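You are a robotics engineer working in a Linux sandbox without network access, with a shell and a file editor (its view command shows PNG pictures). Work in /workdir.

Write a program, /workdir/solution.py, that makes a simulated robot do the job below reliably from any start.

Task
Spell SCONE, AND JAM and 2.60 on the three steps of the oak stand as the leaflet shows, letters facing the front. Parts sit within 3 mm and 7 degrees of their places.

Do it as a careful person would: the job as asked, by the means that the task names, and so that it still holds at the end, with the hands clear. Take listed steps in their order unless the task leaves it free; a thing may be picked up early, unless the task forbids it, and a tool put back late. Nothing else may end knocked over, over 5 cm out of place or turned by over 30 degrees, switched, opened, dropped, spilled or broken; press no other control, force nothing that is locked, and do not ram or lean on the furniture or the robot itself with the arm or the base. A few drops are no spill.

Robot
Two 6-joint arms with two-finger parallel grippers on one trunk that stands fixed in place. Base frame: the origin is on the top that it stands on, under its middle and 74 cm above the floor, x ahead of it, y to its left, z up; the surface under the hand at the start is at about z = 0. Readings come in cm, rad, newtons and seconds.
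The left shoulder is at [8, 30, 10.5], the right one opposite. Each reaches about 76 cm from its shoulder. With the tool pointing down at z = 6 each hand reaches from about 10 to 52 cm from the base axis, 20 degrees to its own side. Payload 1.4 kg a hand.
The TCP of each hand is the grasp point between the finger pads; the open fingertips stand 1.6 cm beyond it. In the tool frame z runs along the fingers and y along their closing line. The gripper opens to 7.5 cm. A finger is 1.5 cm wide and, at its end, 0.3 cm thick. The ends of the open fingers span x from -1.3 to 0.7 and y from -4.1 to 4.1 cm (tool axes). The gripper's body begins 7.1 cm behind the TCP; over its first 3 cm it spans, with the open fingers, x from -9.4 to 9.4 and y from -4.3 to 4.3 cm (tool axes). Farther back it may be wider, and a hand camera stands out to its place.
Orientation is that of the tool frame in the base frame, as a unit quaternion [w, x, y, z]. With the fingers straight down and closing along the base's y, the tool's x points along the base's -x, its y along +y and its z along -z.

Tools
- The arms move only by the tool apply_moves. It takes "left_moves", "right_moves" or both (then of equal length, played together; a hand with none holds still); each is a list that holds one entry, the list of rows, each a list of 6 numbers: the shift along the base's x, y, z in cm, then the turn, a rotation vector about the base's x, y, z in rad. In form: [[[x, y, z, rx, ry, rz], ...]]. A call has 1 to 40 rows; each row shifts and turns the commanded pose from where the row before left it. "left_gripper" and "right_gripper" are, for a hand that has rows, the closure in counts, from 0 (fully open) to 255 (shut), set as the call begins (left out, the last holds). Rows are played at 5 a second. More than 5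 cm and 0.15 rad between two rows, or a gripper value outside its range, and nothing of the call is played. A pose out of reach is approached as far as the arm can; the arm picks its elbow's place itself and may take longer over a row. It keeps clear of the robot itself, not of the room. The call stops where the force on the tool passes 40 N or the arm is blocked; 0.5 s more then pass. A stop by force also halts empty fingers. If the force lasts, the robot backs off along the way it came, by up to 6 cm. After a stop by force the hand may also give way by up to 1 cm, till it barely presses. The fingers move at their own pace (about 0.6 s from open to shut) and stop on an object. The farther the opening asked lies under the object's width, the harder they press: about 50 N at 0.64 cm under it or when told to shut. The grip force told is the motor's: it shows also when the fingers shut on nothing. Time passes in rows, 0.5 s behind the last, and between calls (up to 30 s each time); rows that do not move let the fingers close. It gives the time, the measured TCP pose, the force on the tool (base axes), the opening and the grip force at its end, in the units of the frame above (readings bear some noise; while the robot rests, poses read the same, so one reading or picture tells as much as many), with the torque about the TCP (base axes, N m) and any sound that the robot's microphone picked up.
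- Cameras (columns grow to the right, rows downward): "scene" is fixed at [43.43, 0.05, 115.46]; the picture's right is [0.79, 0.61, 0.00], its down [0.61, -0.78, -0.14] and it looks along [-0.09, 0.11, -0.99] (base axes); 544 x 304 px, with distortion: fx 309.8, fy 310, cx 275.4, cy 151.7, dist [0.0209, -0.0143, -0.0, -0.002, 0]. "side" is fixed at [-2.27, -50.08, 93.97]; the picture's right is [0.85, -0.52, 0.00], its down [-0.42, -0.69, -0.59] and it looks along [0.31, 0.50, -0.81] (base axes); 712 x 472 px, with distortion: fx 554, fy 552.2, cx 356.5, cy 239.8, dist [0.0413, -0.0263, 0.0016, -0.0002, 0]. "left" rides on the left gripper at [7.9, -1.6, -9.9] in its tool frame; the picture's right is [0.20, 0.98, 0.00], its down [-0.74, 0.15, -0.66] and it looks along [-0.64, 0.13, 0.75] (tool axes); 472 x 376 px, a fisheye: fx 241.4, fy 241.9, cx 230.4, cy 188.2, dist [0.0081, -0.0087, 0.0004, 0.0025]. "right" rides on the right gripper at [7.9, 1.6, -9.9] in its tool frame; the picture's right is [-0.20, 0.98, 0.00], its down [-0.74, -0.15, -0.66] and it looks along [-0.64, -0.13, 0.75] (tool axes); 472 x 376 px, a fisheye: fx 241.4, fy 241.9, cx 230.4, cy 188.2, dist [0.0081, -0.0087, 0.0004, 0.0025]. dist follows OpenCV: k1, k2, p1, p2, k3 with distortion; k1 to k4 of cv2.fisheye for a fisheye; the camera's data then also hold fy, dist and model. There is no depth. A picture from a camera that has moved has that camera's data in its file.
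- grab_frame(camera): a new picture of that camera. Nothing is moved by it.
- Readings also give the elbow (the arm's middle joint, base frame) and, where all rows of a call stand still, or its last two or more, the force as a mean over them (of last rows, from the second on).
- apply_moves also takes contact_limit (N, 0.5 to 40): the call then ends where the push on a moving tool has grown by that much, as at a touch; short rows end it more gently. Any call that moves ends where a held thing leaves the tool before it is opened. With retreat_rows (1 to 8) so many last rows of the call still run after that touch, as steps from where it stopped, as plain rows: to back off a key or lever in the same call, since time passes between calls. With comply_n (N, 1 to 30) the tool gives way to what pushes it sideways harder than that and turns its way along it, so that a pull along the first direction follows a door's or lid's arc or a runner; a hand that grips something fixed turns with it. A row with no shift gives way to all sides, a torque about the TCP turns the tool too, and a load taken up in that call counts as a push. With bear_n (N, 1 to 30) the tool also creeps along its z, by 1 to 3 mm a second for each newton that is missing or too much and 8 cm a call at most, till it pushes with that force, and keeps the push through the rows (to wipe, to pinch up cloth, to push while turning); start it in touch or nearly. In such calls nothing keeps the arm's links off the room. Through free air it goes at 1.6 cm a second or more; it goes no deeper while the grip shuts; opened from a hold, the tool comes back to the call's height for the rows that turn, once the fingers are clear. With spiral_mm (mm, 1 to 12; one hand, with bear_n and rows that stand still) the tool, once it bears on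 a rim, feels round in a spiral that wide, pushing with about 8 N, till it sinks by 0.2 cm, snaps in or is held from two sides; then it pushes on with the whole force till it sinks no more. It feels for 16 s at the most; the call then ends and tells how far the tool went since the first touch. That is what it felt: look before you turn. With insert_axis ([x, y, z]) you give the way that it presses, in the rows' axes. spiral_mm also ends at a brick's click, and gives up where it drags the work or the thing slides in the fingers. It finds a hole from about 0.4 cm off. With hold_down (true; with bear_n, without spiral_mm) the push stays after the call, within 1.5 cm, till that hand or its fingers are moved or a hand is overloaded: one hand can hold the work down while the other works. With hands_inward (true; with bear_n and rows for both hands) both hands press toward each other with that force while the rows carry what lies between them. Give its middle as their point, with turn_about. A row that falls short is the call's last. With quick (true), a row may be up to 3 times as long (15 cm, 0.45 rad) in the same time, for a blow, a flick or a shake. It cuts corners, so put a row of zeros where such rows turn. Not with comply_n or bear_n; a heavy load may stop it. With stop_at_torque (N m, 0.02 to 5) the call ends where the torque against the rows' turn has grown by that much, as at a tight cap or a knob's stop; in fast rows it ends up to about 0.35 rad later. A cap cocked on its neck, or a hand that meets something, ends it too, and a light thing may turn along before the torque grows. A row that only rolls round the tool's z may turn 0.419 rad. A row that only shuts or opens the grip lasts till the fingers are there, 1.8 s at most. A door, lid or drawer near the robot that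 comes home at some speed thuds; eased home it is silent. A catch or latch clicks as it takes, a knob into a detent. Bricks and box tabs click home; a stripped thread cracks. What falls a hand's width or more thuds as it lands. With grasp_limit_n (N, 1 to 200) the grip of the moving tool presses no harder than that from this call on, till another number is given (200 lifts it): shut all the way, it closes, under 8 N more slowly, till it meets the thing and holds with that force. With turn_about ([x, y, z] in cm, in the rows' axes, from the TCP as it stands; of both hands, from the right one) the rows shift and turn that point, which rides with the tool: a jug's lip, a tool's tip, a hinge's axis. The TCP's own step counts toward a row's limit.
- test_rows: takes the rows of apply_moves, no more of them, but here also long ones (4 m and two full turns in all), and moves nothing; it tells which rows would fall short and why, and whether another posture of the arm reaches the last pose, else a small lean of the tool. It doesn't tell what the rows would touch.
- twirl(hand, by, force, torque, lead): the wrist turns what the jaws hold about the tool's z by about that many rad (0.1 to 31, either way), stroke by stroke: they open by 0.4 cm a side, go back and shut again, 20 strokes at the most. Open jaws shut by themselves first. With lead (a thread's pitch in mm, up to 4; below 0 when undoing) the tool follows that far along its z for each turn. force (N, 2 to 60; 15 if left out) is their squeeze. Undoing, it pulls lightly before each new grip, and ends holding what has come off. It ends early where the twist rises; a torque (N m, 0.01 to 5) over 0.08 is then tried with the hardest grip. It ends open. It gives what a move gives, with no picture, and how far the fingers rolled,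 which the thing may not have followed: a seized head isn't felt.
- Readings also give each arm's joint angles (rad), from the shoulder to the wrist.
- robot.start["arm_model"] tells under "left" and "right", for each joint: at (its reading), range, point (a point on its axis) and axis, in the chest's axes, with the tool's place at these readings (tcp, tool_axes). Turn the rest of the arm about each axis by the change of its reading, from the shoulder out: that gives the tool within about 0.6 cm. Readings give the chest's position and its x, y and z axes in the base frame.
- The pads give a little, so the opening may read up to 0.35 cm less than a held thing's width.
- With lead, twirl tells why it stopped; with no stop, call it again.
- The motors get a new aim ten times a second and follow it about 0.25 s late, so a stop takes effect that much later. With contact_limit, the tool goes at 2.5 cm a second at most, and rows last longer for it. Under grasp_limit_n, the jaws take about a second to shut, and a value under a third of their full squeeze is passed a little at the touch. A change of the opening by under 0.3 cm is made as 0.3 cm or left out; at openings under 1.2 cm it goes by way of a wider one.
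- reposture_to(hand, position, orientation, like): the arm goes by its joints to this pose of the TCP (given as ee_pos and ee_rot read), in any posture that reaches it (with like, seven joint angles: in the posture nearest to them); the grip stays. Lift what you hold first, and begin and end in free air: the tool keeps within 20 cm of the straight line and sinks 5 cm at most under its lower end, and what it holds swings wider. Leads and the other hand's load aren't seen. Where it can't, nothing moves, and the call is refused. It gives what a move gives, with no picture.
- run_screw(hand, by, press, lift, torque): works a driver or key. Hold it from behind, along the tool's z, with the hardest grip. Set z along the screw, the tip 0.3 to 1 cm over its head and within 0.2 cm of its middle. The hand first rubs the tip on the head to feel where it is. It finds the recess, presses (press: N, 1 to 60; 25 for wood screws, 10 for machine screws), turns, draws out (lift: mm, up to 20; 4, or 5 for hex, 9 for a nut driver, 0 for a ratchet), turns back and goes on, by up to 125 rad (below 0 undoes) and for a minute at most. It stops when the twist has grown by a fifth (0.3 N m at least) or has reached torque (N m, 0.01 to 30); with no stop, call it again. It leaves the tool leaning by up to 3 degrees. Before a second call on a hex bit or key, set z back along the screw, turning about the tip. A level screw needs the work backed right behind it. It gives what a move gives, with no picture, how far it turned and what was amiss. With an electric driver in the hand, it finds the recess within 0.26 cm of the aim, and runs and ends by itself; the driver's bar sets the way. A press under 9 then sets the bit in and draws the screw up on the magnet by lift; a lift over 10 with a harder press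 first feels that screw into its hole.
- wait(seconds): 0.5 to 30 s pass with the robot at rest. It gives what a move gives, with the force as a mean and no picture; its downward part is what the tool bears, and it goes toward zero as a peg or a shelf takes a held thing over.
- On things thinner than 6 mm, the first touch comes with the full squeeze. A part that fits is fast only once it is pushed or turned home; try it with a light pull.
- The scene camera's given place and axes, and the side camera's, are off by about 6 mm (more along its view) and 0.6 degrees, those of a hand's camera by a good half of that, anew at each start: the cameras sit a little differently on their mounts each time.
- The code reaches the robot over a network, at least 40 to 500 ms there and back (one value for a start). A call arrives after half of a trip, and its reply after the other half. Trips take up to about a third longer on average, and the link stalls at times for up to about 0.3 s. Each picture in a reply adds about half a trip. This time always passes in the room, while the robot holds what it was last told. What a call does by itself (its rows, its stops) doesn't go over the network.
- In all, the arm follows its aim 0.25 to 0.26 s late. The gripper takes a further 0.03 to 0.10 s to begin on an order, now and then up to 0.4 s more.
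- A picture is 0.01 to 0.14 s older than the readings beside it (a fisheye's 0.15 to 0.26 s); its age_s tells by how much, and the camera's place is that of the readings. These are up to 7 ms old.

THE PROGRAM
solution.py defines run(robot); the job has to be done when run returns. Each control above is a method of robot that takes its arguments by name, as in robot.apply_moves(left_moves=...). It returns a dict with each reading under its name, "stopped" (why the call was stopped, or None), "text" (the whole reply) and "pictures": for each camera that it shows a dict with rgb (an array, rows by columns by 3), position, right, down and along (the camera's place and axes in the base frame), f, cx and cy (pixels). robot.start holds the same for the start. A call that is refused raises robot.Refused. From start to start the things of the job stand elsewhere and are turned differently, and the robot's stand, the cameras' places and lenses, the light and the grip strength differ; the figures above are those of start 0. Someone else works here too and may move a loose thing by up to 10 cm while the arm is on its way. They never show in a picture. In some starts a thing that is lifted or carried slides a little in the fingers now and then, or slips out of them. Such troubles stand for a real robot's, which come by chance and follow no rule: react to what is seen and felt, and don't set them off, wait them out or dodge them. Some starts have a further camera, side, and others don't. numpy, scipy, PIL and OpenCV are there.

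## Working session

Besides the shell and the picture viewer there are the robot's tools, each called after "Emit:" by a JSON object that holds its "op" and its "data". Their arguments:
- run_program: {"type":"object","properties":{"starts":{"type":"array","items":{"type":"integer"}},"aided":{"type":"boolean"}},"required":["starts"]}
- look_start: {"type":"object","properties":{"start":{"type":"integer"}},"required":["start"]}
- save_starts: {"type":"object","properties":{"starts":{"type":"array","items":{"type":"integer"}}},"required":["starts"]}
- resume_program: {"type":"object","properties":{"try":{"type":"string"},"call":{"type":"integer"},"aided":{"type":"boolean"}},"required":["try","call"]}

Start 0 reads:
clock: 0.0
left_ee_pos: [39.82, 29.76, 12.5]
left_ee_rot: [0.0, 0.0, 1.0, -0.002]
left_force: [0.0, 0.2, 0.2]
left_moment: [0.01, 0.02, 0.01]
left_finger_gap: 7.5
left_grasp_force: 0.0
left_joint angles: [0.003, 0.433, 0.0, 1.295, 1.412, 1.567, 0.005]
left_elbow: [19.1, 29.9, 34.49]
right_ee_pos: [39.94, -29.77, 13.05]
right_ee_rot: [0.004, 0.001, 1.0, 0.002]
right_force: [-0.4, -0.9, 0.0]
right_moment: [0.01, -0.01, 0.01]
right_finger_gap: 7.5
right_grasp_force: 0.1
right_joint angles: [0.003, 0.435, 0.0, 1.272, 1.429, 1.567, 0.005]
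right_elbow: [19.09, -29.91, 34.47]
chest position: [0.0, -0.02, 10.48]
chest axes: [[1.0, 0.0, 0.0], [0.0, 1.0, 0.0], [0.0, 0.0, 1.0]]
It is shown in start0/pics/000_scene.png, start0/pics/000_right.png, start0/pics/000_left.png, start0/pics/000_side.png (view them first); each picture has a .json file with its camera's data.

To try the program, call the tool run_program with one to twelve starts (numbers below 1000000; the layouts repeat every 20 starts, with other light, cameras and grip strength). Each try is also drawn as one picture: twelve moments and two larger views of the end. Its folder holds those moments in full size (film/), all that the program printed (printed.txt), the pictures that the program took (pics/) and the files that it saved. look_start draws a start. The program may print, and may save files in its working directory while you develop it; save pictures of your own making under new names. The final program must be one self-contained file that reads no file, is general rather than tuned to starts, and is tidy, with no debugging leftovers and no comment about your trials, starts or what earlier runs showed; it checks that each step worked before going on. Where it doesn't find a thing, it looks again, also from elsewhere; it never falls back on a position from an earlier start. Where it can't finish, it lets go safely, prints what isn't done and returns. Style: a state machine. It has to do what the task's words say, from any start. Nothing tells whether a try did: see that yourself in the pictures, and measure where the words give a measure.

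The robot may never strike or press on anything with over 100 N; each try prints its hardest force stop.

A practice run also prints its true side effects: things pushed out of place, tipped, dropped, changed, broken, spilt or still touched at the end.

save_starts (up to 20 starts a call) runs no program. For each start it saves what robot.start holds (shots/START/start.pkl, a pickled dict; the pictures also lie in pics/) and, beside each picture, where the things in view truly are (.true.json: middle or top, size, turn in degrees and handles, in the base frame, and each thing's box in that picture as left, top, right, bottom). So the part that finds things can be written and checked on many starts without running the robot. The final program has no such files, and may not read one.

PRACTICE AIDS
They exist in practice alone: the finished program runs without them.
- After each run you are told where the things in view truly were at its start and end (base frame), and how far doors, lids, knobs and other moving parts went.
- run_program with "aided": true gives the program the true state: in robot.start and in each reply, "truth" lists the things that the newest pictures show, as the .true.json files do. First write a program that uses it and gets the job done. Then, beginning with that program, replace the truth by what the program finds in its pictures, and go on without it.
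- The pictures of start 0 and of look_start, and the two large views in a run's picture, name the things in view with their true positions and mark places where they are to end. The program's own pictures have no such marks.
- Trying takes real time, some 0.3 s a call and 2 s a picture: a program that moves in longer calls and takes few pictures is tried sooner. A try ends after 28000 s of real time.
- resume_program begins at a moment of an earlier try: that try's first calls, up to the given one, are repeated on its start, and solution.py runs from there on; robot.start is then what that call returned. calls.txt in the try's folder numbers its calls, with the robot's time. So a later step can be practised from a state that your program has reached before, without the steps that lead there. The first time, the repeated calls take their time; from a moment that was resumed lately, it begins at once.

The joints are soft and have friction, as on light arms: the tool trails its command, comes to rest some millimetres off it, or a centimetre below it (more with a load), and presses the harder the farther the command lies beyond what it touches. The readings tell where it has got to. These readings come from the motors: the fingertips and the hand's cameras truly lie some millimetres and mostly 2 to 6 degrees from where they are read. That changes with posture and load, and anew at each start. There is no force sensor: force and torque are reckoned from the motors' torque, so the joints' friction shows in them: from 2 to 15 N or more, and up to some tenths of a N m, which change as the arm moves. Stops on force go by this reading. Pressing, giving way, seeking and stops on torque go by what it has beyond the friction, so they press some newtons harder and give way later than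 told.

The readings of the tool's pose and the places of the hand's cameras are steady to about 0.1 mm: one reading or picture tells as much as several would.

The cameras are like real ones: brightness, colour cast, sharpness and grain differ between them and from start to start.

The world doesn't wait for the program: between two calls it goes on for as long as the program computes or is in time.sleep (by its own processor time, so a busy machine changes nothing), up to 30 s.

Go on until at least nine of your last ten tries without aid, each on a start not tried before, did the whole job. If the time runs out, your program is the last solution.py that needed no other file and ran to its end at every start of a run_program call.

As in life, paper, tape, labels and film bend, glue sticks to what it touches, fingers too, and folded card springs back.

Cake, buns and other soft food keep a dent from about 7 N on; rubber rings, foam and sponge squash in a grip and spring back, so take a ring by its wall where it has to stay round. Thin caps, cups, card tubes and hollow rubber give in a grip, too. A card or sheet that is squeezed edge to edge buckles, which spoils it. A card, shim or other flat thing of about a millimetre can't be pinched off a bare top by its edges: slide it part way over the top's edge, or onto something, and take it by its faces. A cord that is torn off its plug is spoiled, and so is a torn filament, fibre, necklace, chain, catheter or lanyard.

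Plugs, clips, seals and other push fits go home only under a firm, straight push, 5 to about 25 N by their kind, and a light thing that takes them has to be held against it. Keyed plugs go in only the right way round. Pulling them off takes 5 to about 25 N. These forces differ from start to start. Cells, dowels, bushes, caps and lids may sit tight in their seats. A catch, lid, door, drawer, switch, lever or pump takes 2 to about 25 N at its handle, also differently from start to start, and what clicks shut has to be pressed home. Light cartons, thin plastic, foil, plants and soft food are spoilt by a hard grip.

```bash
cd /workdir; ls -laR . | head -60; nproc; free -g; python3 -c "import cv2, numpy, scipy; print(cv2.__version__, numpy.__version__, scipy.__version__)"; pip list 2>/dev/null
```

```text
.:
total 16
drwxr-xr-x  4 agent agent 4096 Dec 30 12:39 .
drwxr-xr-x 22 root  root  4096 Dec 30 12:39 ..
drwxr-xr-x  2 agent agent 4096 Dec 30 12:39 pics
drwxr-xr-x  3 agent agent 4096 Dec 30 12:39 start0

./pics:
total 8
drwxr-xr-x 2 agent agent 4096 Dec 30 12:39 .
drwxr-xr-x 4 agent agent 4096 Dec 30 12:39 ..

./start0:
total 12
drwxr-xr-x 3 agent agent 4096 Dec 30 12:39 .
drwxr-xr-x 4 agent agent 4096 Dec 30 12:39 ..
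drwxr-xr-x 2 agent agent 4096 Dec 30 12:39 pics

./start0/pics:
total 1300
drwxr-xr-x 2 agent agent   4096 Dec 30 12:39 .
drwxr-xr-x 3 agent agent   4096 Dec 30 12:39 ..
-rw-r--r-- 1 agent agent    271 Jan  1  1970 000_left.json
-rw-r--r-- 1 agent agent 297854 Jan  1  1970 000_left.png
-rw-r--r-- 1 agent agent    272 Jan  1  1970 000_right.json
-rw-r--r-- 1 agent agent 222964 Jan  1  1970 000_right.png
-rw-r--r-- 1 agent agent    270 Jan  1  1970 000_scene.json
-rw-r--r-- 1 agent agent 275543 Jan  1  1970 000_scene.png
-rw-r--r-- 1 agent agent    275 Jan  1  1970 000_side.json
-rw-r--r-- 1 agent agent 502852 Jan  1  1970 000_side.png
2
               total        used        free      shared  buff/cache   available
Mem:               3           0           3           0           0           3
Swap:              0           0           0
4.12.0 2.3.5 1.16.1
```

View /workdir/start0/pics/000_scene.png

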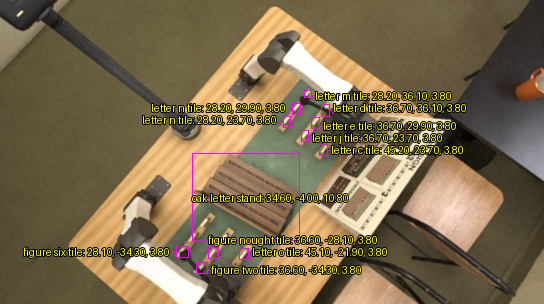

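View /workdir/start0/pics/000_side.png

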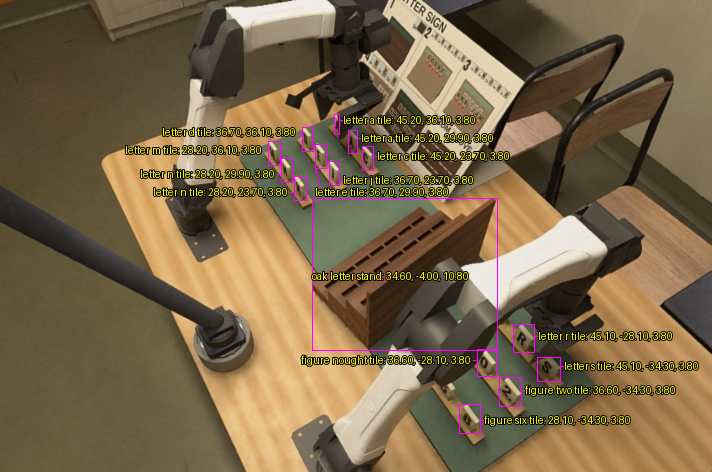

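View /workdir/start0/pics/000_left.png

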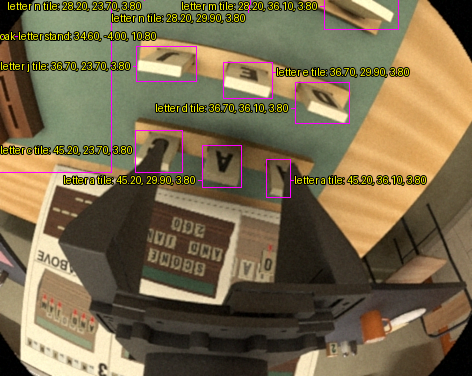

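View /workdir/start0/pics/000_right.png

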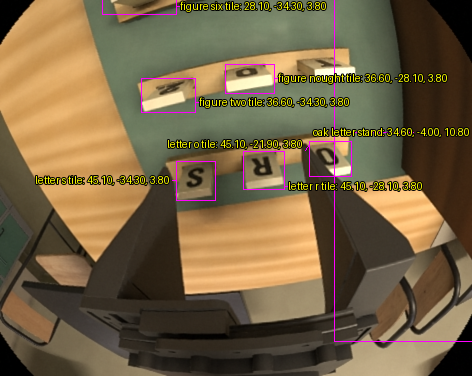

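Emit:
{"op": "save_starts", "data": {"starts": [0,1,2,3,4,5,6,7,8,9,10,11,12,13,14,15,16,17,18,19]}}

```text
shots/0: start.pkl, pics/000_scene.true.json, pics/000_right.true.json, pics/000_left.true.json, pics/000_side.true.json
shots/1: start.pkl, pics/000_scene.true.json, pics/000_right.true.json, pics/000_left.true.json, pics/000_side.true.json
shots/2: start.pkl, pics/000_scene.true.json, pics/000_right.true.json, pics/000_left.true.json, pics/000_side.true.json
shots/3: start.pkl, pics/000_scene.true.json, pics/000_right.true.json, pics/000_left.true.json, pics/000_side.true.json
shots/4: start.pkl, pics/000_scene.true.json, pics/000_right.true.json, pics/000_left.true.json, pics/000_side.true.json
shots/5: start.pkl, pics/000_scene.true.json, pics/000_right.true.json, pics/000_left.true.json, pics/000_side.true.json
shots/6: start.pkl, pics/000_scene.true.json, pics/000_right.true.json, pics/000_left.true.json, pics/000_side.true.json
shots/7: start.pkl, pics/000_scene.true.json, pics/000_right.true.json, pics/000_left.true.json, pics/000_side.true.json
shots/8: start.pkl, pics/000_scene.true.json, pics/000_right.true.json, pics/000_left.true.json, pics/000_side.true.json
shots/9: start.pkl, pics/000_scene.true.json, pics/000_right.true.json, pics/000_left.true.json, pics/000_side.true.json
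shots/10: start.pkl, pics/000_scene.true.json, pics/000_right.true.json, pics/000_left.true.json, pics/000_side.true.json
shots/11: start.pkl, pics/000_scene.true.json, pics/000_right.true.json, pics/000_left.true.json, pics/000_side.true.json
shots/12: start.pkl, pics/000_scene.true.json, pics/000_right.true.json, pics/000_left.true.json, pics/000_side.true.json
shots/13: start.pkl, pics/000_scene.true.json, pics/000_right.true.json, pics/000_left.true.json, pics/000_side.true.json
shots/14: start.pkl, pics/000_scene.true.json, pics/000_right.true.json, pics/000_left.true.json, pics/000_side.true.json
shots/15: start.pkl, pics/000_scene.true.json, pics/000_right.true.json, pics/000_left.true.json, pics/000_side.true.json
shots/16: start.pkl, pics/000_scene.true.json, pics/000_right.true.json, pics/000_left.true.json, pics/000_side.true.json
shots/17: start.pkl, pics/000_scene.true.json, pics/000_right.true.json, pics/000_left.true.json, pics/000_side.true.json
shots/18: start.pkl, pics/000_scene.true.json, pics/000_right.true.json, pics/000_left.true.json, pics/000_side.true.json
shots/19: start.pkl, pics/000_scene.true.json, pics/000_right.true.json, pics/000_left.true.json, pics/000_side.true.json
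```

```bash
cd /workdir; cat start0/pics/*.json; ls -R shots | head -40; python3 -m pip list 2>/dev/null; python3 --version; which gcc g++ cc
```

```text
{"position": [31.93, 28.26, 22.49], "right": [-0.2026, 0.9793, -0.0036], "down": [0.739, 0.1552, 0.6556], "along": [0.6426, 0.1301, -0.7552], "f": 241.4, "cx": 230.4, "cy": 188.2, "fy": 241.9, "dist": [0.0081, -0.0087, 0.0004, 0.0025], "model": "fisheye", "age_s": 0.187}{"position": [31.99, -28.23, 22.93], "right": [0.2056, 0.9786, 0.0058], "down": [0.7338, -0.1581, 0.6607], "along": [0.6474, -0.1316, -0.7506], "f": 241.4, "cx": 230.4, "cy": 188.2, "fy": 241.9, "dist": [0.0081, -0.0087, 0.0004, 0.0025], "model": "fisheye", "age_s": 0.24}{"position": [43.43, 0.05, 115.46], "right": [0.7895, 0.6137, 0.0], "down": [0.6072, -0.7812, -0.1449], "along": [-0.0889, 0.1144, -0.9894], "f": 309.8, "cx": 275.4, "cy": 151.7, "fy": 310.0, "dist": [0.0209, -0.0143, -0.0, -0.002, 0], "model": "radial", "age_s": 0.025}{"position": [-2.27, -50.08, 93.97], "right": [0.8535, -0.5211, 0.0], "down": [-0.4205, -0.6886, -0.5907], "along": [0.3078, 0.5042, -0.8069], "f": 554.0, "cx": 356.5, "cy": 239.8, "fy": 552.2, "dist": [0.0413, -0.0263, 0.0016, -0.0002, 0], "model": "radial", "age_s": 0.034}shots:
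0
1
10
11
12
13
14
15
16
17
18
19
2
3
4
5
6
7
8
9

shots/0:
pics
start.pkl

shots/0/pics:
000_left.json
000_left.png
000_left.true.json
000_right.json
000_right.png
000_right.true.json
000_scene.json
000_scene.png
000_scene.true.json
000_side.json
000_side.png
000_side.true.json

Python 3.13.15which: no gcc in (/usr/local/sbin:/usr/local/bin:/usr/sbin:/usr/bin:/sbin:/bin)
which: no g++ in (/usr/local/sbin:/usr/local/bin:/usr/sbin:/usr/bin:/sbin:/bin)
which: no cc in (/usr/local/sbin:/usr/local/bin:/usr/sbin:/usr/bin:/sbin:/bin)
```

```bash
cd /workdir; mkdir -p v; cat > ov.py <<'E'
import pickle,json,glob,cv2,numpy as np
for s in range(20):
    st=pickle.load(open(f'shots/{s}/start.pkl','rb'))
    th={}
    for f in glob.glob(f'shots/{s}/pics/*.true.json'):
        for t in json.load(open(f))['things']:
            th[(t['name'],tuple(t['centre']))]=t
    print(s,list(st['pictures']), st['left_ee_pos'], st['right_ee_pos'], st['chest position'], {c:p['rgb'].shape[:2] for c,p in st['pictures'].items()}, 'scene',np.round(st['pictures']['scene']['position']), st['pictures']['scene']['f'], st['pictures']['left']['f'])
    for k,t in sorted(th.items(), key=lambda kv:(kv[0][1][1]>0,kv[0][1][0],kv[0][1][1])):
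        if 'tile' not in t['name']: print('    ',t['name'],t['centre'],t['size'],t['yaw'])
    print('    ',' '.join(f"{t['name'].split()[-2]}({t['centre'][0]},{t['centre'][1]},{t['yaw']:.0f})" for k,t in sorted(th.items(), key=lambda kv:(kv[0][1][1]>0,round(kv[0][1][0]/4),kv[0][1][1])) if 'tile' in t['name']), set((tuple(t['size']),t['centre'][2]) for t in th.values() if 'tile' in t['name']))
E
python3 ov.py
python3 -c "
import cv2
for c in ['scene','side','left','right']:
    im=cv2.imread(f'shots/0/pics/000_{c}.png'); cv2.imwrite(f'v/s0_{c}.png',cv2.resize(im,None,fx=2.2,fy=2.2,interpolation=cv2.INTER_CUBIC))
"
```

```text
0 ['scene', 'right', 'left', 'side'] [39.82, 29.76, 12.5] [39.94, -29.77, 13.05] [0.0, -0.02, 10.48] {'scene': (304, 544), 'right': (376, 472), 'left': (376, 472), 'side': (472, 712)} scene [ 43.   0. 115.] 309.8 241.4
     oak letter stand [34.6, -4.0, 10.8] [29.0, 16.6, 19.6] -171.0
     six(28.1,-34.3,-90) two(36.6,-34.3,-90) nought(36.6,-28.1,-90) s(45.1,-34.3,-90) r(45.1,-28.1,-90) o(45.1,-21.9,-90) n(28.2,23.7,-90) n(28.2,29.9,-90) m(28.2,36.1,-90) j(36.7,23.7,-90) e(36.7,29.9,-90) d(36.7,36.1,-90) c(45.2,23.7,-90) a(45.2,29.9,-90) a(45.2,36.1,-90) {((3.2, 0.9, 5.6), 3.8)}
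1 ['scene', 'right', 'left', 'side'] [39.82, 29.77, 13.16] [39.69, -29.76, 13.1] [0.01, 0.0, 10.5] {'scene': (304, 544), 'right': (376, 472), 'left': (376, 472), 'side': (472, 712)} scene [ -6.   8. 110.] 406.4 241.4
     oak letter stand [34.0, 0.0, 10.8] [29.0, 16.6, 19.6] -90.0
     six(28.0,-35.2,-90) two(36.5,-35.2,-90) nought(36.5,-29.0,-90) s(45.0,-35.2,-90) r(45.0,-29.0,-90) o(45.0,-22.8,-90) n(28.0,22.8,-90) n(28.0,29.0,-90) m(28.0,35.2,-90) j(36.5,22.8,-90) e(36.5,29.0,-90) d(36.5,35.2,-90) c(45.0,22.8,-90) a(45.0,29.0,-90) a(45.0,35.2,-90) {((3.2, 0.9, 5.6), 3.8)}
2 ['scene', 'right', 'left', 'side'] [40.01, 29.75, 11.69] [39.87, -29.78, 13.07] [0.0, -0.0, 10.5] {'scene': (304, 544), 'right': (376, 472), 'left': (376, 472), 'side': (472, 712)} scene [ 28.  -6. 117.] 296.9 241.4
     oak letter stand [33.7, 1.3, 10.8] [29.0, 16.6, 19.6] -91.0
     six(27.2,-33.8,-91) two(35.7,-34.0,-91) nought(35.8,-27.8,-91) s(44.2,-34.1,-91) r(44.3,-27.9,-91) o(44.3,-21.7,-91) n(27.9,24.1,-91) n(28.0,30.3,-91) m(28.1,36.5,-91) j(36.4,24.0,-91) e(36.5,30.2,-91) d(36.6,36.4,-91) c(44.9,23.9,-91) a(45.0,30.1,-91) a(45.1,36.3,-91) {((3.2, 0.9, 5.6), 3.8)}
3 ['scene', 'right', 'left', 'side'] [39.87, 29.76, 12.52] [39.81, -29.82, 13.08] [-0.01, 0.01, 10.49] {'scene': (304, 544), 'right': (376, 472), 'left': (376, 472), 'side': (472, 712)} scene [ 23. -29. 147.] 406.4 241.4
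     oak letter stand [30.4, -1.6, 10.8] [29.0, 16.6, 19.6] -20.0
     six(23.0,-40.2,-90) two(31.5,-40.2,-90) nought(31.5,-34.0,-90) s(40.0,-40.2,-90) r(40.0,-34.0,-90) o(40.0,-27.8,-90) n(23.0,17.8,-90) n(23.0,24.0,-90) m(23.0,30.2,-90) j(31.5,17.8,-90) e(31.5,24.0,-90) d(31.5,30.2,-90) c(40.0,17.8,-90) a(40.0,24.0,-90) a(40.0,30.2,-90) {((3.2, 0.9, 5.6), 3.8)}
4 ['scene', 'right', 'left', 'side'] [39.86, 29.74, 12.24] [39.81, -29.78, 13.11] [-0.01, 0.0, 10.5] {'scene': (304, 544), 'right': (376, 472), 'left': (376, 472), 'side': (472, 712)} scene [ 35.  58. 140.] 406.4 241.4
     oak letter stand [33.2, 4.9, 10.8] [29.0, 16.6, 19.6] -91.0
     six(26.3,-30.2,-91) two(34.8,-30.4,-91) nought(34.9,-24.2,-91) s(43.3,-30.6,-91) r(43.4,-24.4,-91) o(43.6,-18.2,-91) n(27.7,27.8,-91) n(27.9,34.0,-91) m(28.0,40.2,-91) j(36.2,27.6,-91) e(36.4,33.8,-91) d(36.5,40.0,-91) c(44.7,27.4,-91) a(44.9,33.6,-91) a(45.0,39.8,-91) {((3.2, 0.9, 5.6), 3.8)}
5 ['scene', 'right', 'left', 'side'] [39.97, 29.78, 11.96] [39.73, -29.81, 13.11] [-0.01, 0.01, 10.5] {'scene': (304, 544), 'right': (376, 472), 'left': (376, 472), 'side': (472, 712)} scene [  1.   5. 111.] 406.4 241.4
     oak letter stand [35.8, 5.1, 10.8] [29.0, 16.6, 19.6] -175.0
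     six(28.0,-35.2,-90) two(36.5,-35.2,-90) nought(36.5,-29.0,-90) s(45.0,-35.2,-90) r(45.0,-29.0,-90) o(45.0,-22.8,-90) n(28.0,22.8,-90) n(28.0,29.0,-90) m(28.0,35.2,-90) j(36.5,22.8,-90) e(36.5,29.0,-90) d(36.5,35.2,-90) c(45.0,22.8,-90) a(45.0,29.0,-90) a(45.0,35.2,-90) {((3.2, 0.9, 5.6), 3.8)}
6 ['scene', 'right', 'left', 'side'] [40.0, 29.79, 11.01] [39.71, -29.79, 13.09] [-0.0, -0.01, 10.5] {'scene': (304, 544), 'right': (376, 472), 'left': (376, 472), 'side': (472, 712)} scene [ -4.   7. 114.] 406.4 241.4
     oak letter stand [34.0, -2.0, 10.8] [29.0, 16.6, 19.6] -54.0
     six(28.0,-35.2,-90) two(36.5,-35.2,-90) nought(36.5,-29.0,-90) s(45.0,-35.2,-90) r(45.0,-29.0,-90) o(45.0,-22.8,-90) n(28.0,22.8,-90) n(28.0,29.0,-90) m(28.0,35.2,-90) j(36.5,22.8,-90) e(36.5,29.0,-90) d(36.5,35.2,-90) c(45.0,22.8,-90) a(45.0,29.0,-90) a(45.0,35.2,-90) {((3.2, 0.9, 5.6), 3.8)}
7 ['scene', 'right', 'left', 'side'] [39.64, 29.8, 13.13] [39.76, -29.82, 13.07] [-0.0, -0.0, 10.5] {'scene': (304, 544), 'right': (376, 472), 'left': (376, 472), 'side': (472, 712)} scene [ 23. -47. 142.] 402.8 241.4
     oak letter stand [34.9, -2.8, 10.8] [29.0, 16.6, 19.6] -164.0
     six(28.0,-35.2,-90) two(36.5,-35.2,-90) nought(36.5,-29.0,-90) s(45.0,-35.2,-90) r(45.0,-29.0,-90) o(45.0,-22.8,-90) n(28.0,22.8,-90) n(28.0,29.0,-90) m(28.0,35.2,-90) j(36.5,22.8,-90) e(36.5,29.0,-90) d(36.5,35.2,-90) c(45.0,22.8,-90) a(45.0,29.0,-90) a(45.0,35.2,-90) {((3.2, 0.9, 5.6), 3.8)}
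8 ['scene', 'right', 'left', 'side'] [39.85, 29.74, 13.14] [39.8, -29.85, 13.07] [-0.01, 0.01, 10.5] {'scene': (304, 544), 'right': (376, 472), 'left': (376, 472), 'side': (472, 712)} scene [ 39.   4. 117.] 308.4 241.4
     oak letter stand [38.2, 3.3, 10.8] [29.0, 16.6, 19.6] 100.0
     six(28.0,-35.2,-90) two(36.5,-35.2,-90) nought(36.5,-29.0,-90) s(45.0,-35.2,-90) r(45.0,-29.0,-90) o(45.0,-22.8,-90) n(28.0,22.8,-90) n(28.0,29.0,-90) m(28.0,35.2,-90) j(36.5,22.8,-90) e(36.5,29.0,-90) d(36.5,35.2,-90) c(45.0,22.8,-90) a(45.0,29.0,-90) a(45.0,35.2,-90) {((3.2, 0.9, 5.6), 3.8)}
9 ['scene', 'right', 'left', 'side'] [16.22, 53.77, 12.57] [39.77, -29.8, 12.6] [-0.0, 0.0, 10.51] {'scene': (304, 544), 'right': (376, 472), 'left': (376, 472), 'side': (472, 712)} scene [ -6.   3. 116.] 406.4 241.4
     oak letter stand [29.0, 10.0, 10.8] [29.0, 16.6, 19.6] -90.0
     six(23.0,-25.2,-90) two(31.5,-25.2,-90) nought(31.5,-19.0,-90) s(40.0,-25.2,-90) r(40.0,-19.0,-90) o(40.0,-12.8,-90) n(23.0,32.8,-90) n(23.0,39.0,-90) m(23.0,45.2,-90) j(31.5,32.8,-90) e(31.5,39.0,-90) d(31.5,45.2,-90) c(40.0,32.8,-90) a(40.0,39.0,-90) a(40.0,45.2,-90) {((3.2, 0.9, 5.6), 3.8)}
10 ['scene', 'right', 'left', 'side'] [19.1, 52.62, 13.21] [39.74, -29.76, 13.09] [0.01, -0.0, 10.49] {'scene': (304, 544), 'right': (376, 472), 'left': (376, 472), 'side': (472, 712)} scene [  1.  -2. 115.] 406.4 241.4
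     oak letter stand [34.6, 3.3, 10.8] [29.0, 16.6, 19.6] -177.0
     six(28.0,-25.2,-90) two(36.5,-25.2,-90) nought(36.5,-19.0,-90) s(45.0,-25.2,-90) r(45.0,-19.0,-90) o(45.0,-12.8,-90) n(28.0,32.8,-90) n(28.0,39.0,-90) m(28.0,45.2,-90) j(36.5,32.8,-90) e(36.5,39.0,-90) d(36.5,45.2,-90) c(45.0,32.8,-90) a(45.0,39.0,-90) a(45.0,45.2,-90) {((3.2, 0.9, 5.6), 3.8)}
11 ['scene', 'right', 'left', 'side'] [39.87, 29.77, 13.18] [39.8, -29.82, 13.07] [-0.01, 0.0, 10.52] {'scene': (304, 544), 'right': (376, 472), 'left': (376, 472), 'side': (472, 712)} scene [ 36. -18. 112.] 306.6 241.4
     oak letter stand [33.4, 6.1, 10.8] [29.0, 16.6, 19.6] -91.0
     six(26.7,-29.0,-91) two(35.2,-29.1,-91) nought(35.3,-22.9,-91) s(43.7,-29.3,-91) r(43.8,-23.1,-91) o(43.9,-16.9,-91) n(27.8,29.0,-91) n(27.9,35.2,-91) m(28.0,41.4,-91) j(36.3,28.8,-91) e(36.4,35.0,-91) d(36.5,41.2,-91) c(44.8,28.7,-91) a(44.9,34.9,-91) a(45.0,41.1,-91) {((3.2, 0.9, 5.6), 3.8)}
12 ['scene', 'right', 'left', 'side'] [39.97, 29.74, 11.68] [39.75, -29.85, 13.0] [-0.01, 0.03, 10.52] {'scene': (304, 544), 'right': (376, 472), 'left': (376, 472), 'side': (472, 712)} scene [-39.  91.  96.] 406.4 241.4
     oak letter stand [32.9, 1.4, 10.8] [29.0, 16.6, 19.6] -81.0
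     six(27.9,-34.4,-90) two(36.4,-34.4,-90) nought(36.5,-28.2,-90) s(44.9,-34.4,-90) r(45.0,-28.2,-90) o(45.0,-22.0,-90) n(28.0,23.6,-90) n(28.0,29.8,-90) m(28.0,36.0,-90) j(36.5,23.6,-90) e(36.5,29.8,-90) d(36.5,36.0,-90) c(45.0,23.6,-90) a(45.0,29.8,-90) a(45.0,36.0,-90) {((3.2, 0.9, 5.6), 3.8)}
13 ['scene', 'right', 'left', 'side'] [39.78, 29.8, 13.38] [39.92, -29.84, 13.09] [0.0, 0.01, 10.51] {'scene': (304, 544), 'right': (376, 472), 'left': (376, 472), 'side': (472, 712)} scene [ 36.   9. 118.] 319.8 241.4
     oak letter stand [34.0, 0.0, 10.8] [29.0, 16.6, 19.6] -90.0
     six(28.0,-35.2,-90) two(36.5,-35.2,-90) nought(36.5,-29.0,-90) s(45.0,-35.2,-90) r(45.0,-29.0,-90) o(45.0,-22.8,-90) n(28.0,22.8,-90) n(28.0,29.0,-90) m(28.0,35.2,-90) j(36.5,22.8,-90) e(36.5,29.0,-90) d(36.5,35.2,-90) c(45.0,22.8,-90) a(45.0,29.0,-90) a(45.0,35.2,-90) {((3.2, 0.9, 5.6), 3.8)}
14 ['scene', 'right', 'left', 'side'] [39.93, 29.79, 11.93] [39.7, -29.81, 13.13] [0.02, -0.0, 10.51] {'scene': (304, 544), 'right': (376, 472), 'left': (376, 472), 'side': (472, 712)} scene [  2.   8. 114.] 406.4 241.4
     oak letter stand [32.3, 1.0, 10.8] [29.0, 16.6, 19.6] -56.0
     six(27.7,-34.4,-90) two(36.2,-34.4,-90) nought(36.2,-28.2,-90) s(44.7,-34.4,-90) r(44.7,-28.2,-90) o(44.7,-22.0,-90) n(27.6,23.6,-90) n(27.6,29.8,-90) m(27.6,36.0,-90) j(36.1,23.6,-90) e(36.1,29.8,-90) d(36.1,36.0,-90) c(44.6,23.6,-90) a(44.6,29.8,-90) a(44.6,36.0,-90) {((3.2, 0.9, 5.6), 3.8)}
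15 ['scene', 'right', 'left', 'side'] [39.77, 29.77, 12.19] [39.94, -29.76, 13.1] [-0.0, 0.01, 10.5] {'scene': (304, 544), 'right': (376, 472), 'left': (376, 472), 'side': (472, 712)} scene [ 33.  18. 116.] 253.4 241.4
     oak letter stand [34.0, -5.0, 10.8] [29.0, 16.6, 19.6] -90.0
     six(28.0,-40.2,-90) two(36.5,-40.2,-90) nought(36.5,-34.0,-90) t(36.5,-27.8,-90) s(45.0,-40.2,-90) o(45.0,-27.8,-90) n(28.0,17.8,-90) n(28.0,24.0,-90) m(28.0,30.2,-90) j(36.5,17.8,-90) e(36.5,24.0,-90) d(36.5,30.2,-90) c(45.0,17.8,-90) a(45.0,24.0,-90) a(45.0,30.2,-90) {((3.2, 0.9, 5.6), 3.8)}
16 ['scene', 'right', 'left', 'side'] [39.65, 29.76, 13.14] [39.81, -29.76, 13.06] [0.0, -0.01, 10.51] {'scene': (304, 544), 'right': (376, 472), 'left': (376, 472), 'side': (472, 712)} scene [  5. -11. 112.] 406.4 241.4
     oak letter stand [33.0, 4.6, 10.8] [29.0, 16.6, 19.6] -91.0
     six(26.1,-30.4,-91) two(34.6,-30.6,-91) nought(34.8,-24.4,-91) s(43.1,-30.9,-91) r(43.2,-24.7,-91) o(43.4,-18.5,-91) n(27.6,27.6,-91) n(27.7,33.8,-91) m(27.9,40.0,-91) j(36.1,27.3,-91) e(36.2,33.5,-91) d(36.4,39.7,-91) c(44.6,27.1,-91) a(44.7,33.3,-91) a(44.9,39.5,-91) {((3.2, 0.9, 5.6), 3.8)}
17 ['scene', 'right', 'left', 'side'] [39.88, 29.79, 13.12] [39.87, -29.81, 13.07] [0.01, 0.0, 10.49] {'scene': (304, 544), 'right': (376, 472), 'left': (376, 472), 'side': (472, 712)} scene [ 45.   8. 116.] 286.8 241.4
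     oak letter stand [35.3, 2.9, 10.8] [29.0, 16.6, 19.6] -168.0
     six(28.0,-39.9,-90) two(36.5,-39.8,-90) nought(36.5,-33.6,-90) t(36.5,-27.4,-90) s(45.0,-39.8,-90) o(45.0,-27.4,-90) n(27.8,18.1,-90) n(27.7,24.3,-90) m(27.7,30.5,-90) j(36.3,18.2,-90) e(36.2,24.4,-90) d(36.2,30.6,-90) c(44.8,18.2,-90) a(44.7,24.4,-90) a(44.7,30.6,-90) {((3.2, 0.9, 5.6), 3.8)}
18 ['scene', 'right', 'left', 'side'] [39.78, 29.8, 13.17] [39.81, -29.81, 13.12] [-0.01, -0.01, 10.48] {'scene': (304, 544), 'right': (376, 472), 'left': (376, 472), 'side': (472, 712)} scene [ 22. -43. 144.] 396.0 241.4
     oak letter stand [32.7, 0.1, 10.8] [29.0, 16.6, 19.6] -92.0
     six(25.2,-34.8,-92) two(33.7,-35.1,-92) nought(34.0,-28.9,-92) s(42.2,-35.5,-92) r(42.5,-29.3,-92) o(42.7,-23.1,-92) n(27.5,23.1,-92) n(27.8,29.3,-92) m(28.0,35.5,-92) j(36.0,22.8,-92) e(36.3,29.0,-92) d(36.5,35.2,-92) c(44.5,22.5,-92) a(44.8,28.7,-92) a(45.0,34.9,-92) {((3.2, 0.9, 5.6), 3.8)}
19 ['scene', 'right', 'left', 'side'] [39.71, 29.77, 13.21] [39.73, -29.79, 13.09] [-0.0, -0.0, 10.52] {'scene': (304, 544), 'right': (376, 472), 'left': (376, 472), 'side': (472, 712)} scene [  6.   7. 114.] 406.4 241.4
     oak letter stand [33.6, 0.4, 10.8] [29.0, 16.6, 19.6] -90.0
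     six(27.3,-34.8,-90) two(35.8,-34.8,-90) nought(35.8,-28.6,-90) s(44.3,-34.9,-90) r(44.3,-28.7,-90) o(44.4,-22.5,-90) n(27.7,23.2,-90) n(27.7,29.4,-90) m(27.8,35.6,-90) j(36.2,23.2,-90) e(36.2,29.4,-90) d(36.3,35.6,-90) c(44.7,23.1,-90) a(44.7,29.3,-90) a(44.8,35.5,-90) {((3.2, 0.9, 5.6), 3.8)}
```

View /workdir/v/s0_side.png

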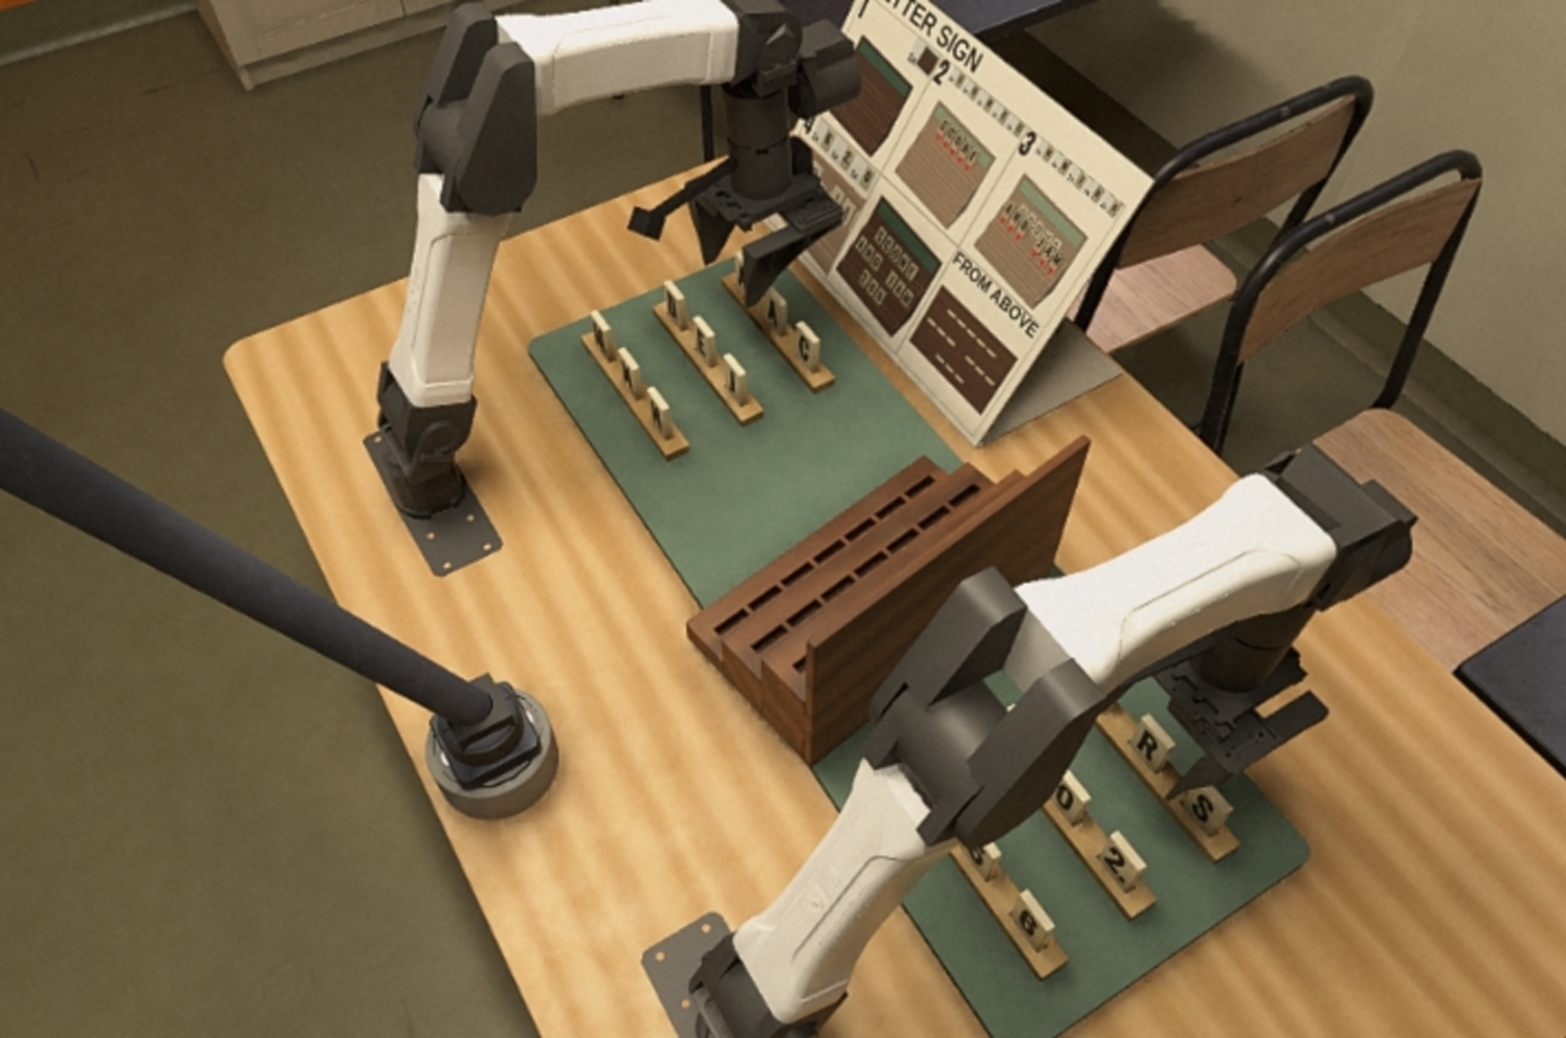

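View /workdir/v/s0_left.png

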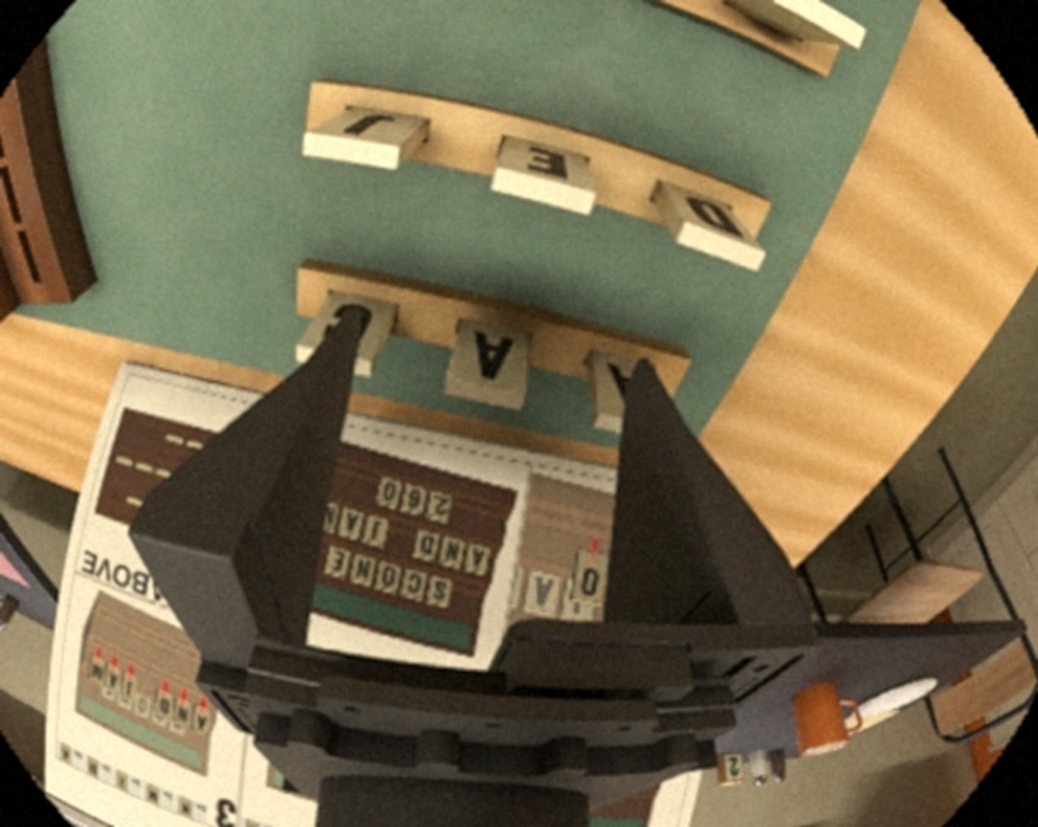

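View /workdir/v/s0_scene.png

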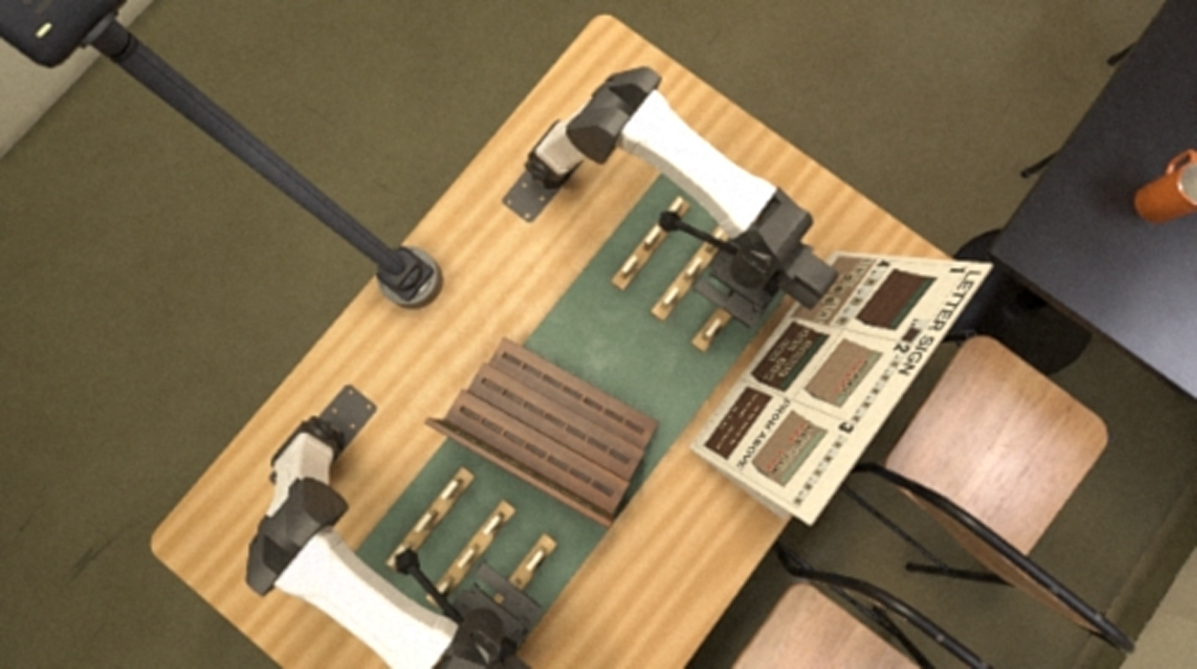

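```bash
cd /workdir; python3 -c "
import cv2,numpy as np
for c,nm,n in [('scene','sc',3),('side','sd',2)]:
  ims=[cv2.putText(cv2.imread(f'shots/{s}/pics/000_{c}.png'),str(s),(5,25),0,1,(0,255,255),2) for s in range(20)]
  if c=='scene':
    ims.append(ims[0]*0)
    cv2.imwrite('v/sc_a.png',np.vstack([np.hstack(ims[i:i+3]) for i in range(0,12,3)]))
    cv2.imwrite('v/sc_b.png',np.vstack([np.hstack(ims[i:i+3]) for i in range(12,21,3)]))
"
```

```text
(no output)
```

View /workdir/v/sc_a.png

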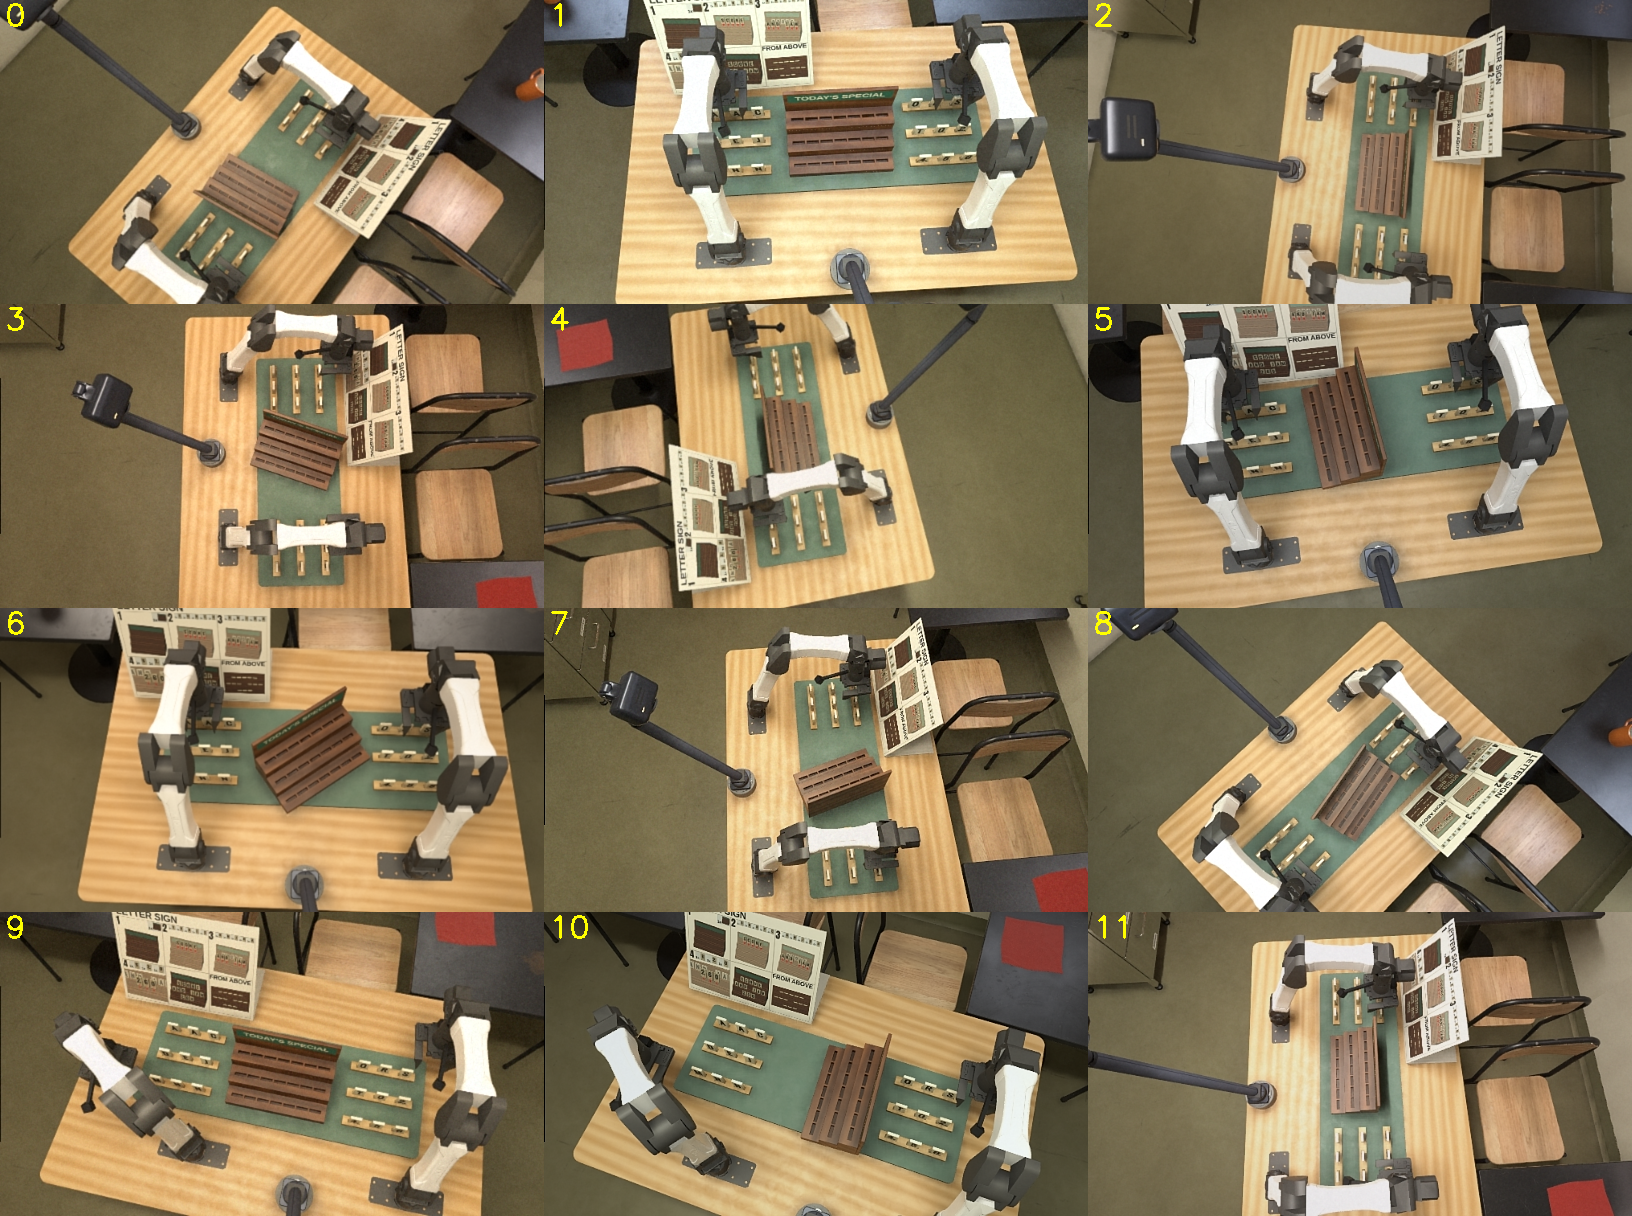

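View /workdir/v/sc_b.png

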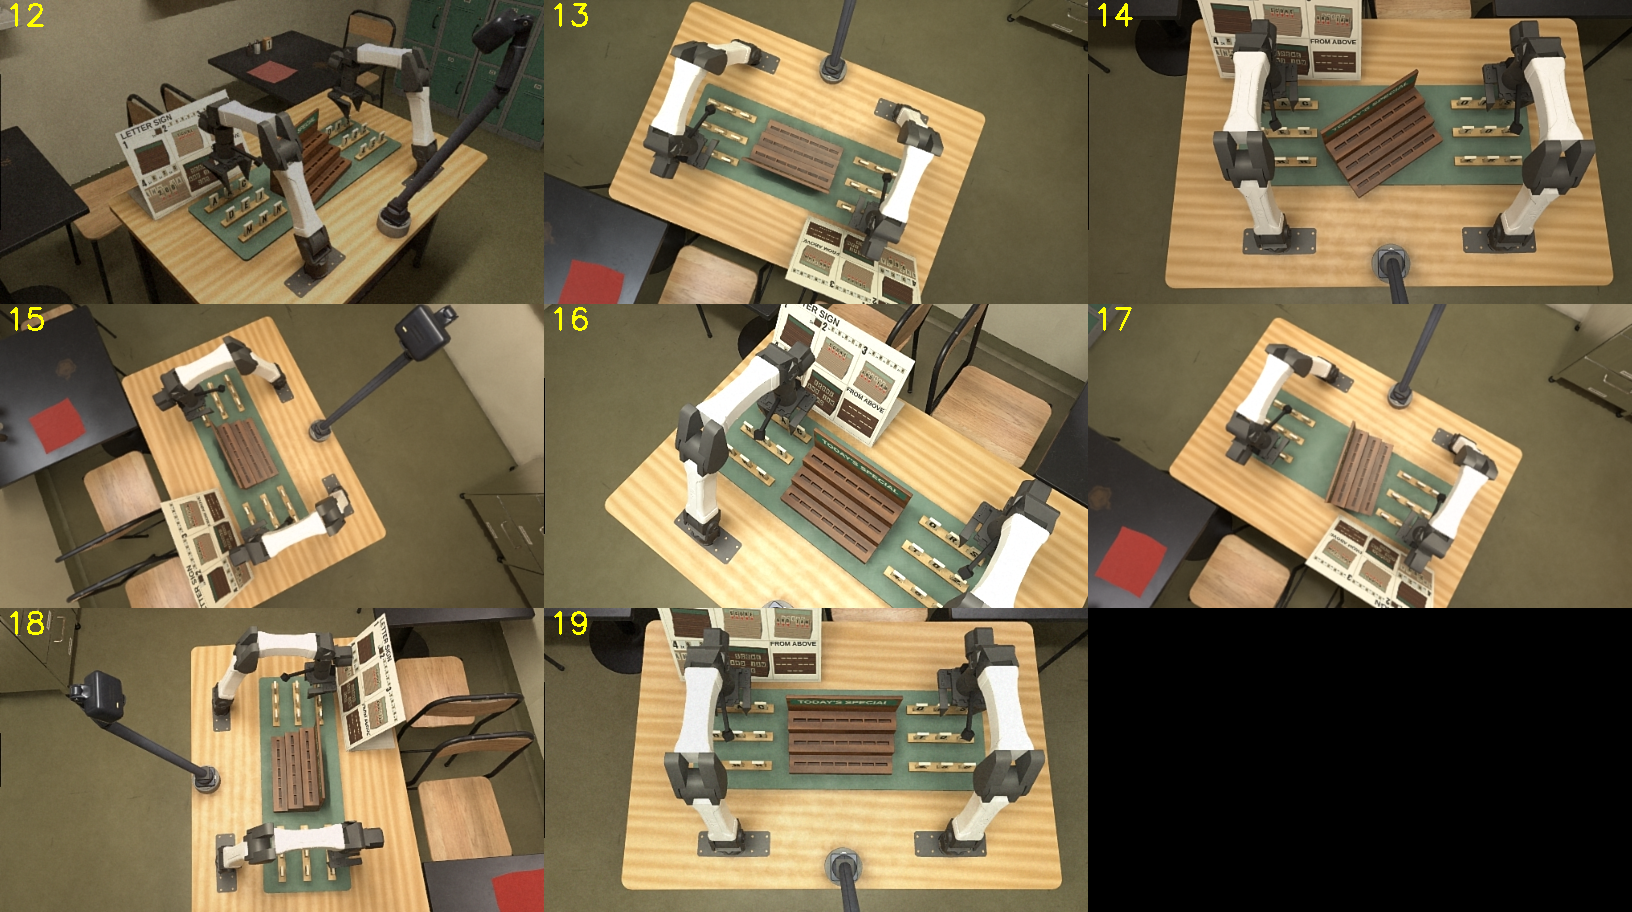

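Emit:
{"op": "look_start", "data": {"start": 8}}

```text
clock: 0.0
left_ee_pos: [39.85, 29.74, 13.14]
left_ee_rot: [0.001, -0.001, 1.0, -0.002]
left_force: [-1.1, 0.4, -0.2]
left_moment: [-0.02, -0.04, -0.02]
left_finger_gap: 7.49
left_grasp_force: 0.1
left_joint angles: [0.005, 0.435, 0.0, 1.267, 1.436, 1.567, 0.007]
left_elbow: [19.1, 29.9, 34.5]
right_ee_pos: [39.8, -29.85, 13.07]
right_ee_rot: [0.001, 0.003, 1.0, 0.001]
right_force: [0.1, 0.0, 0.3]
right_moment: [0.0, -0.04, -0.02]
right_finger_gap: 7.49
right_grasp_force: 0.1
right_joint angles: [0.003, 0.433, 0.0, 1.272, 1.435, 1.569, 0.007]
right_elbow: [19.12, -30.0, 34.49]
chest position: [-0.01, 0.01, 10.5]
chest axes: [[1.0, 0.0, 0.0], [0.0, 1.0, 0.0], [0.0, 0.0, 1.0]]
pictures: runs/002_start8/pics/000_scene.png, runs/002_start8/pics/000_right.png, runs/002_start8/pics/000_left.png, runs/002_start8/pics/000_side.png
```

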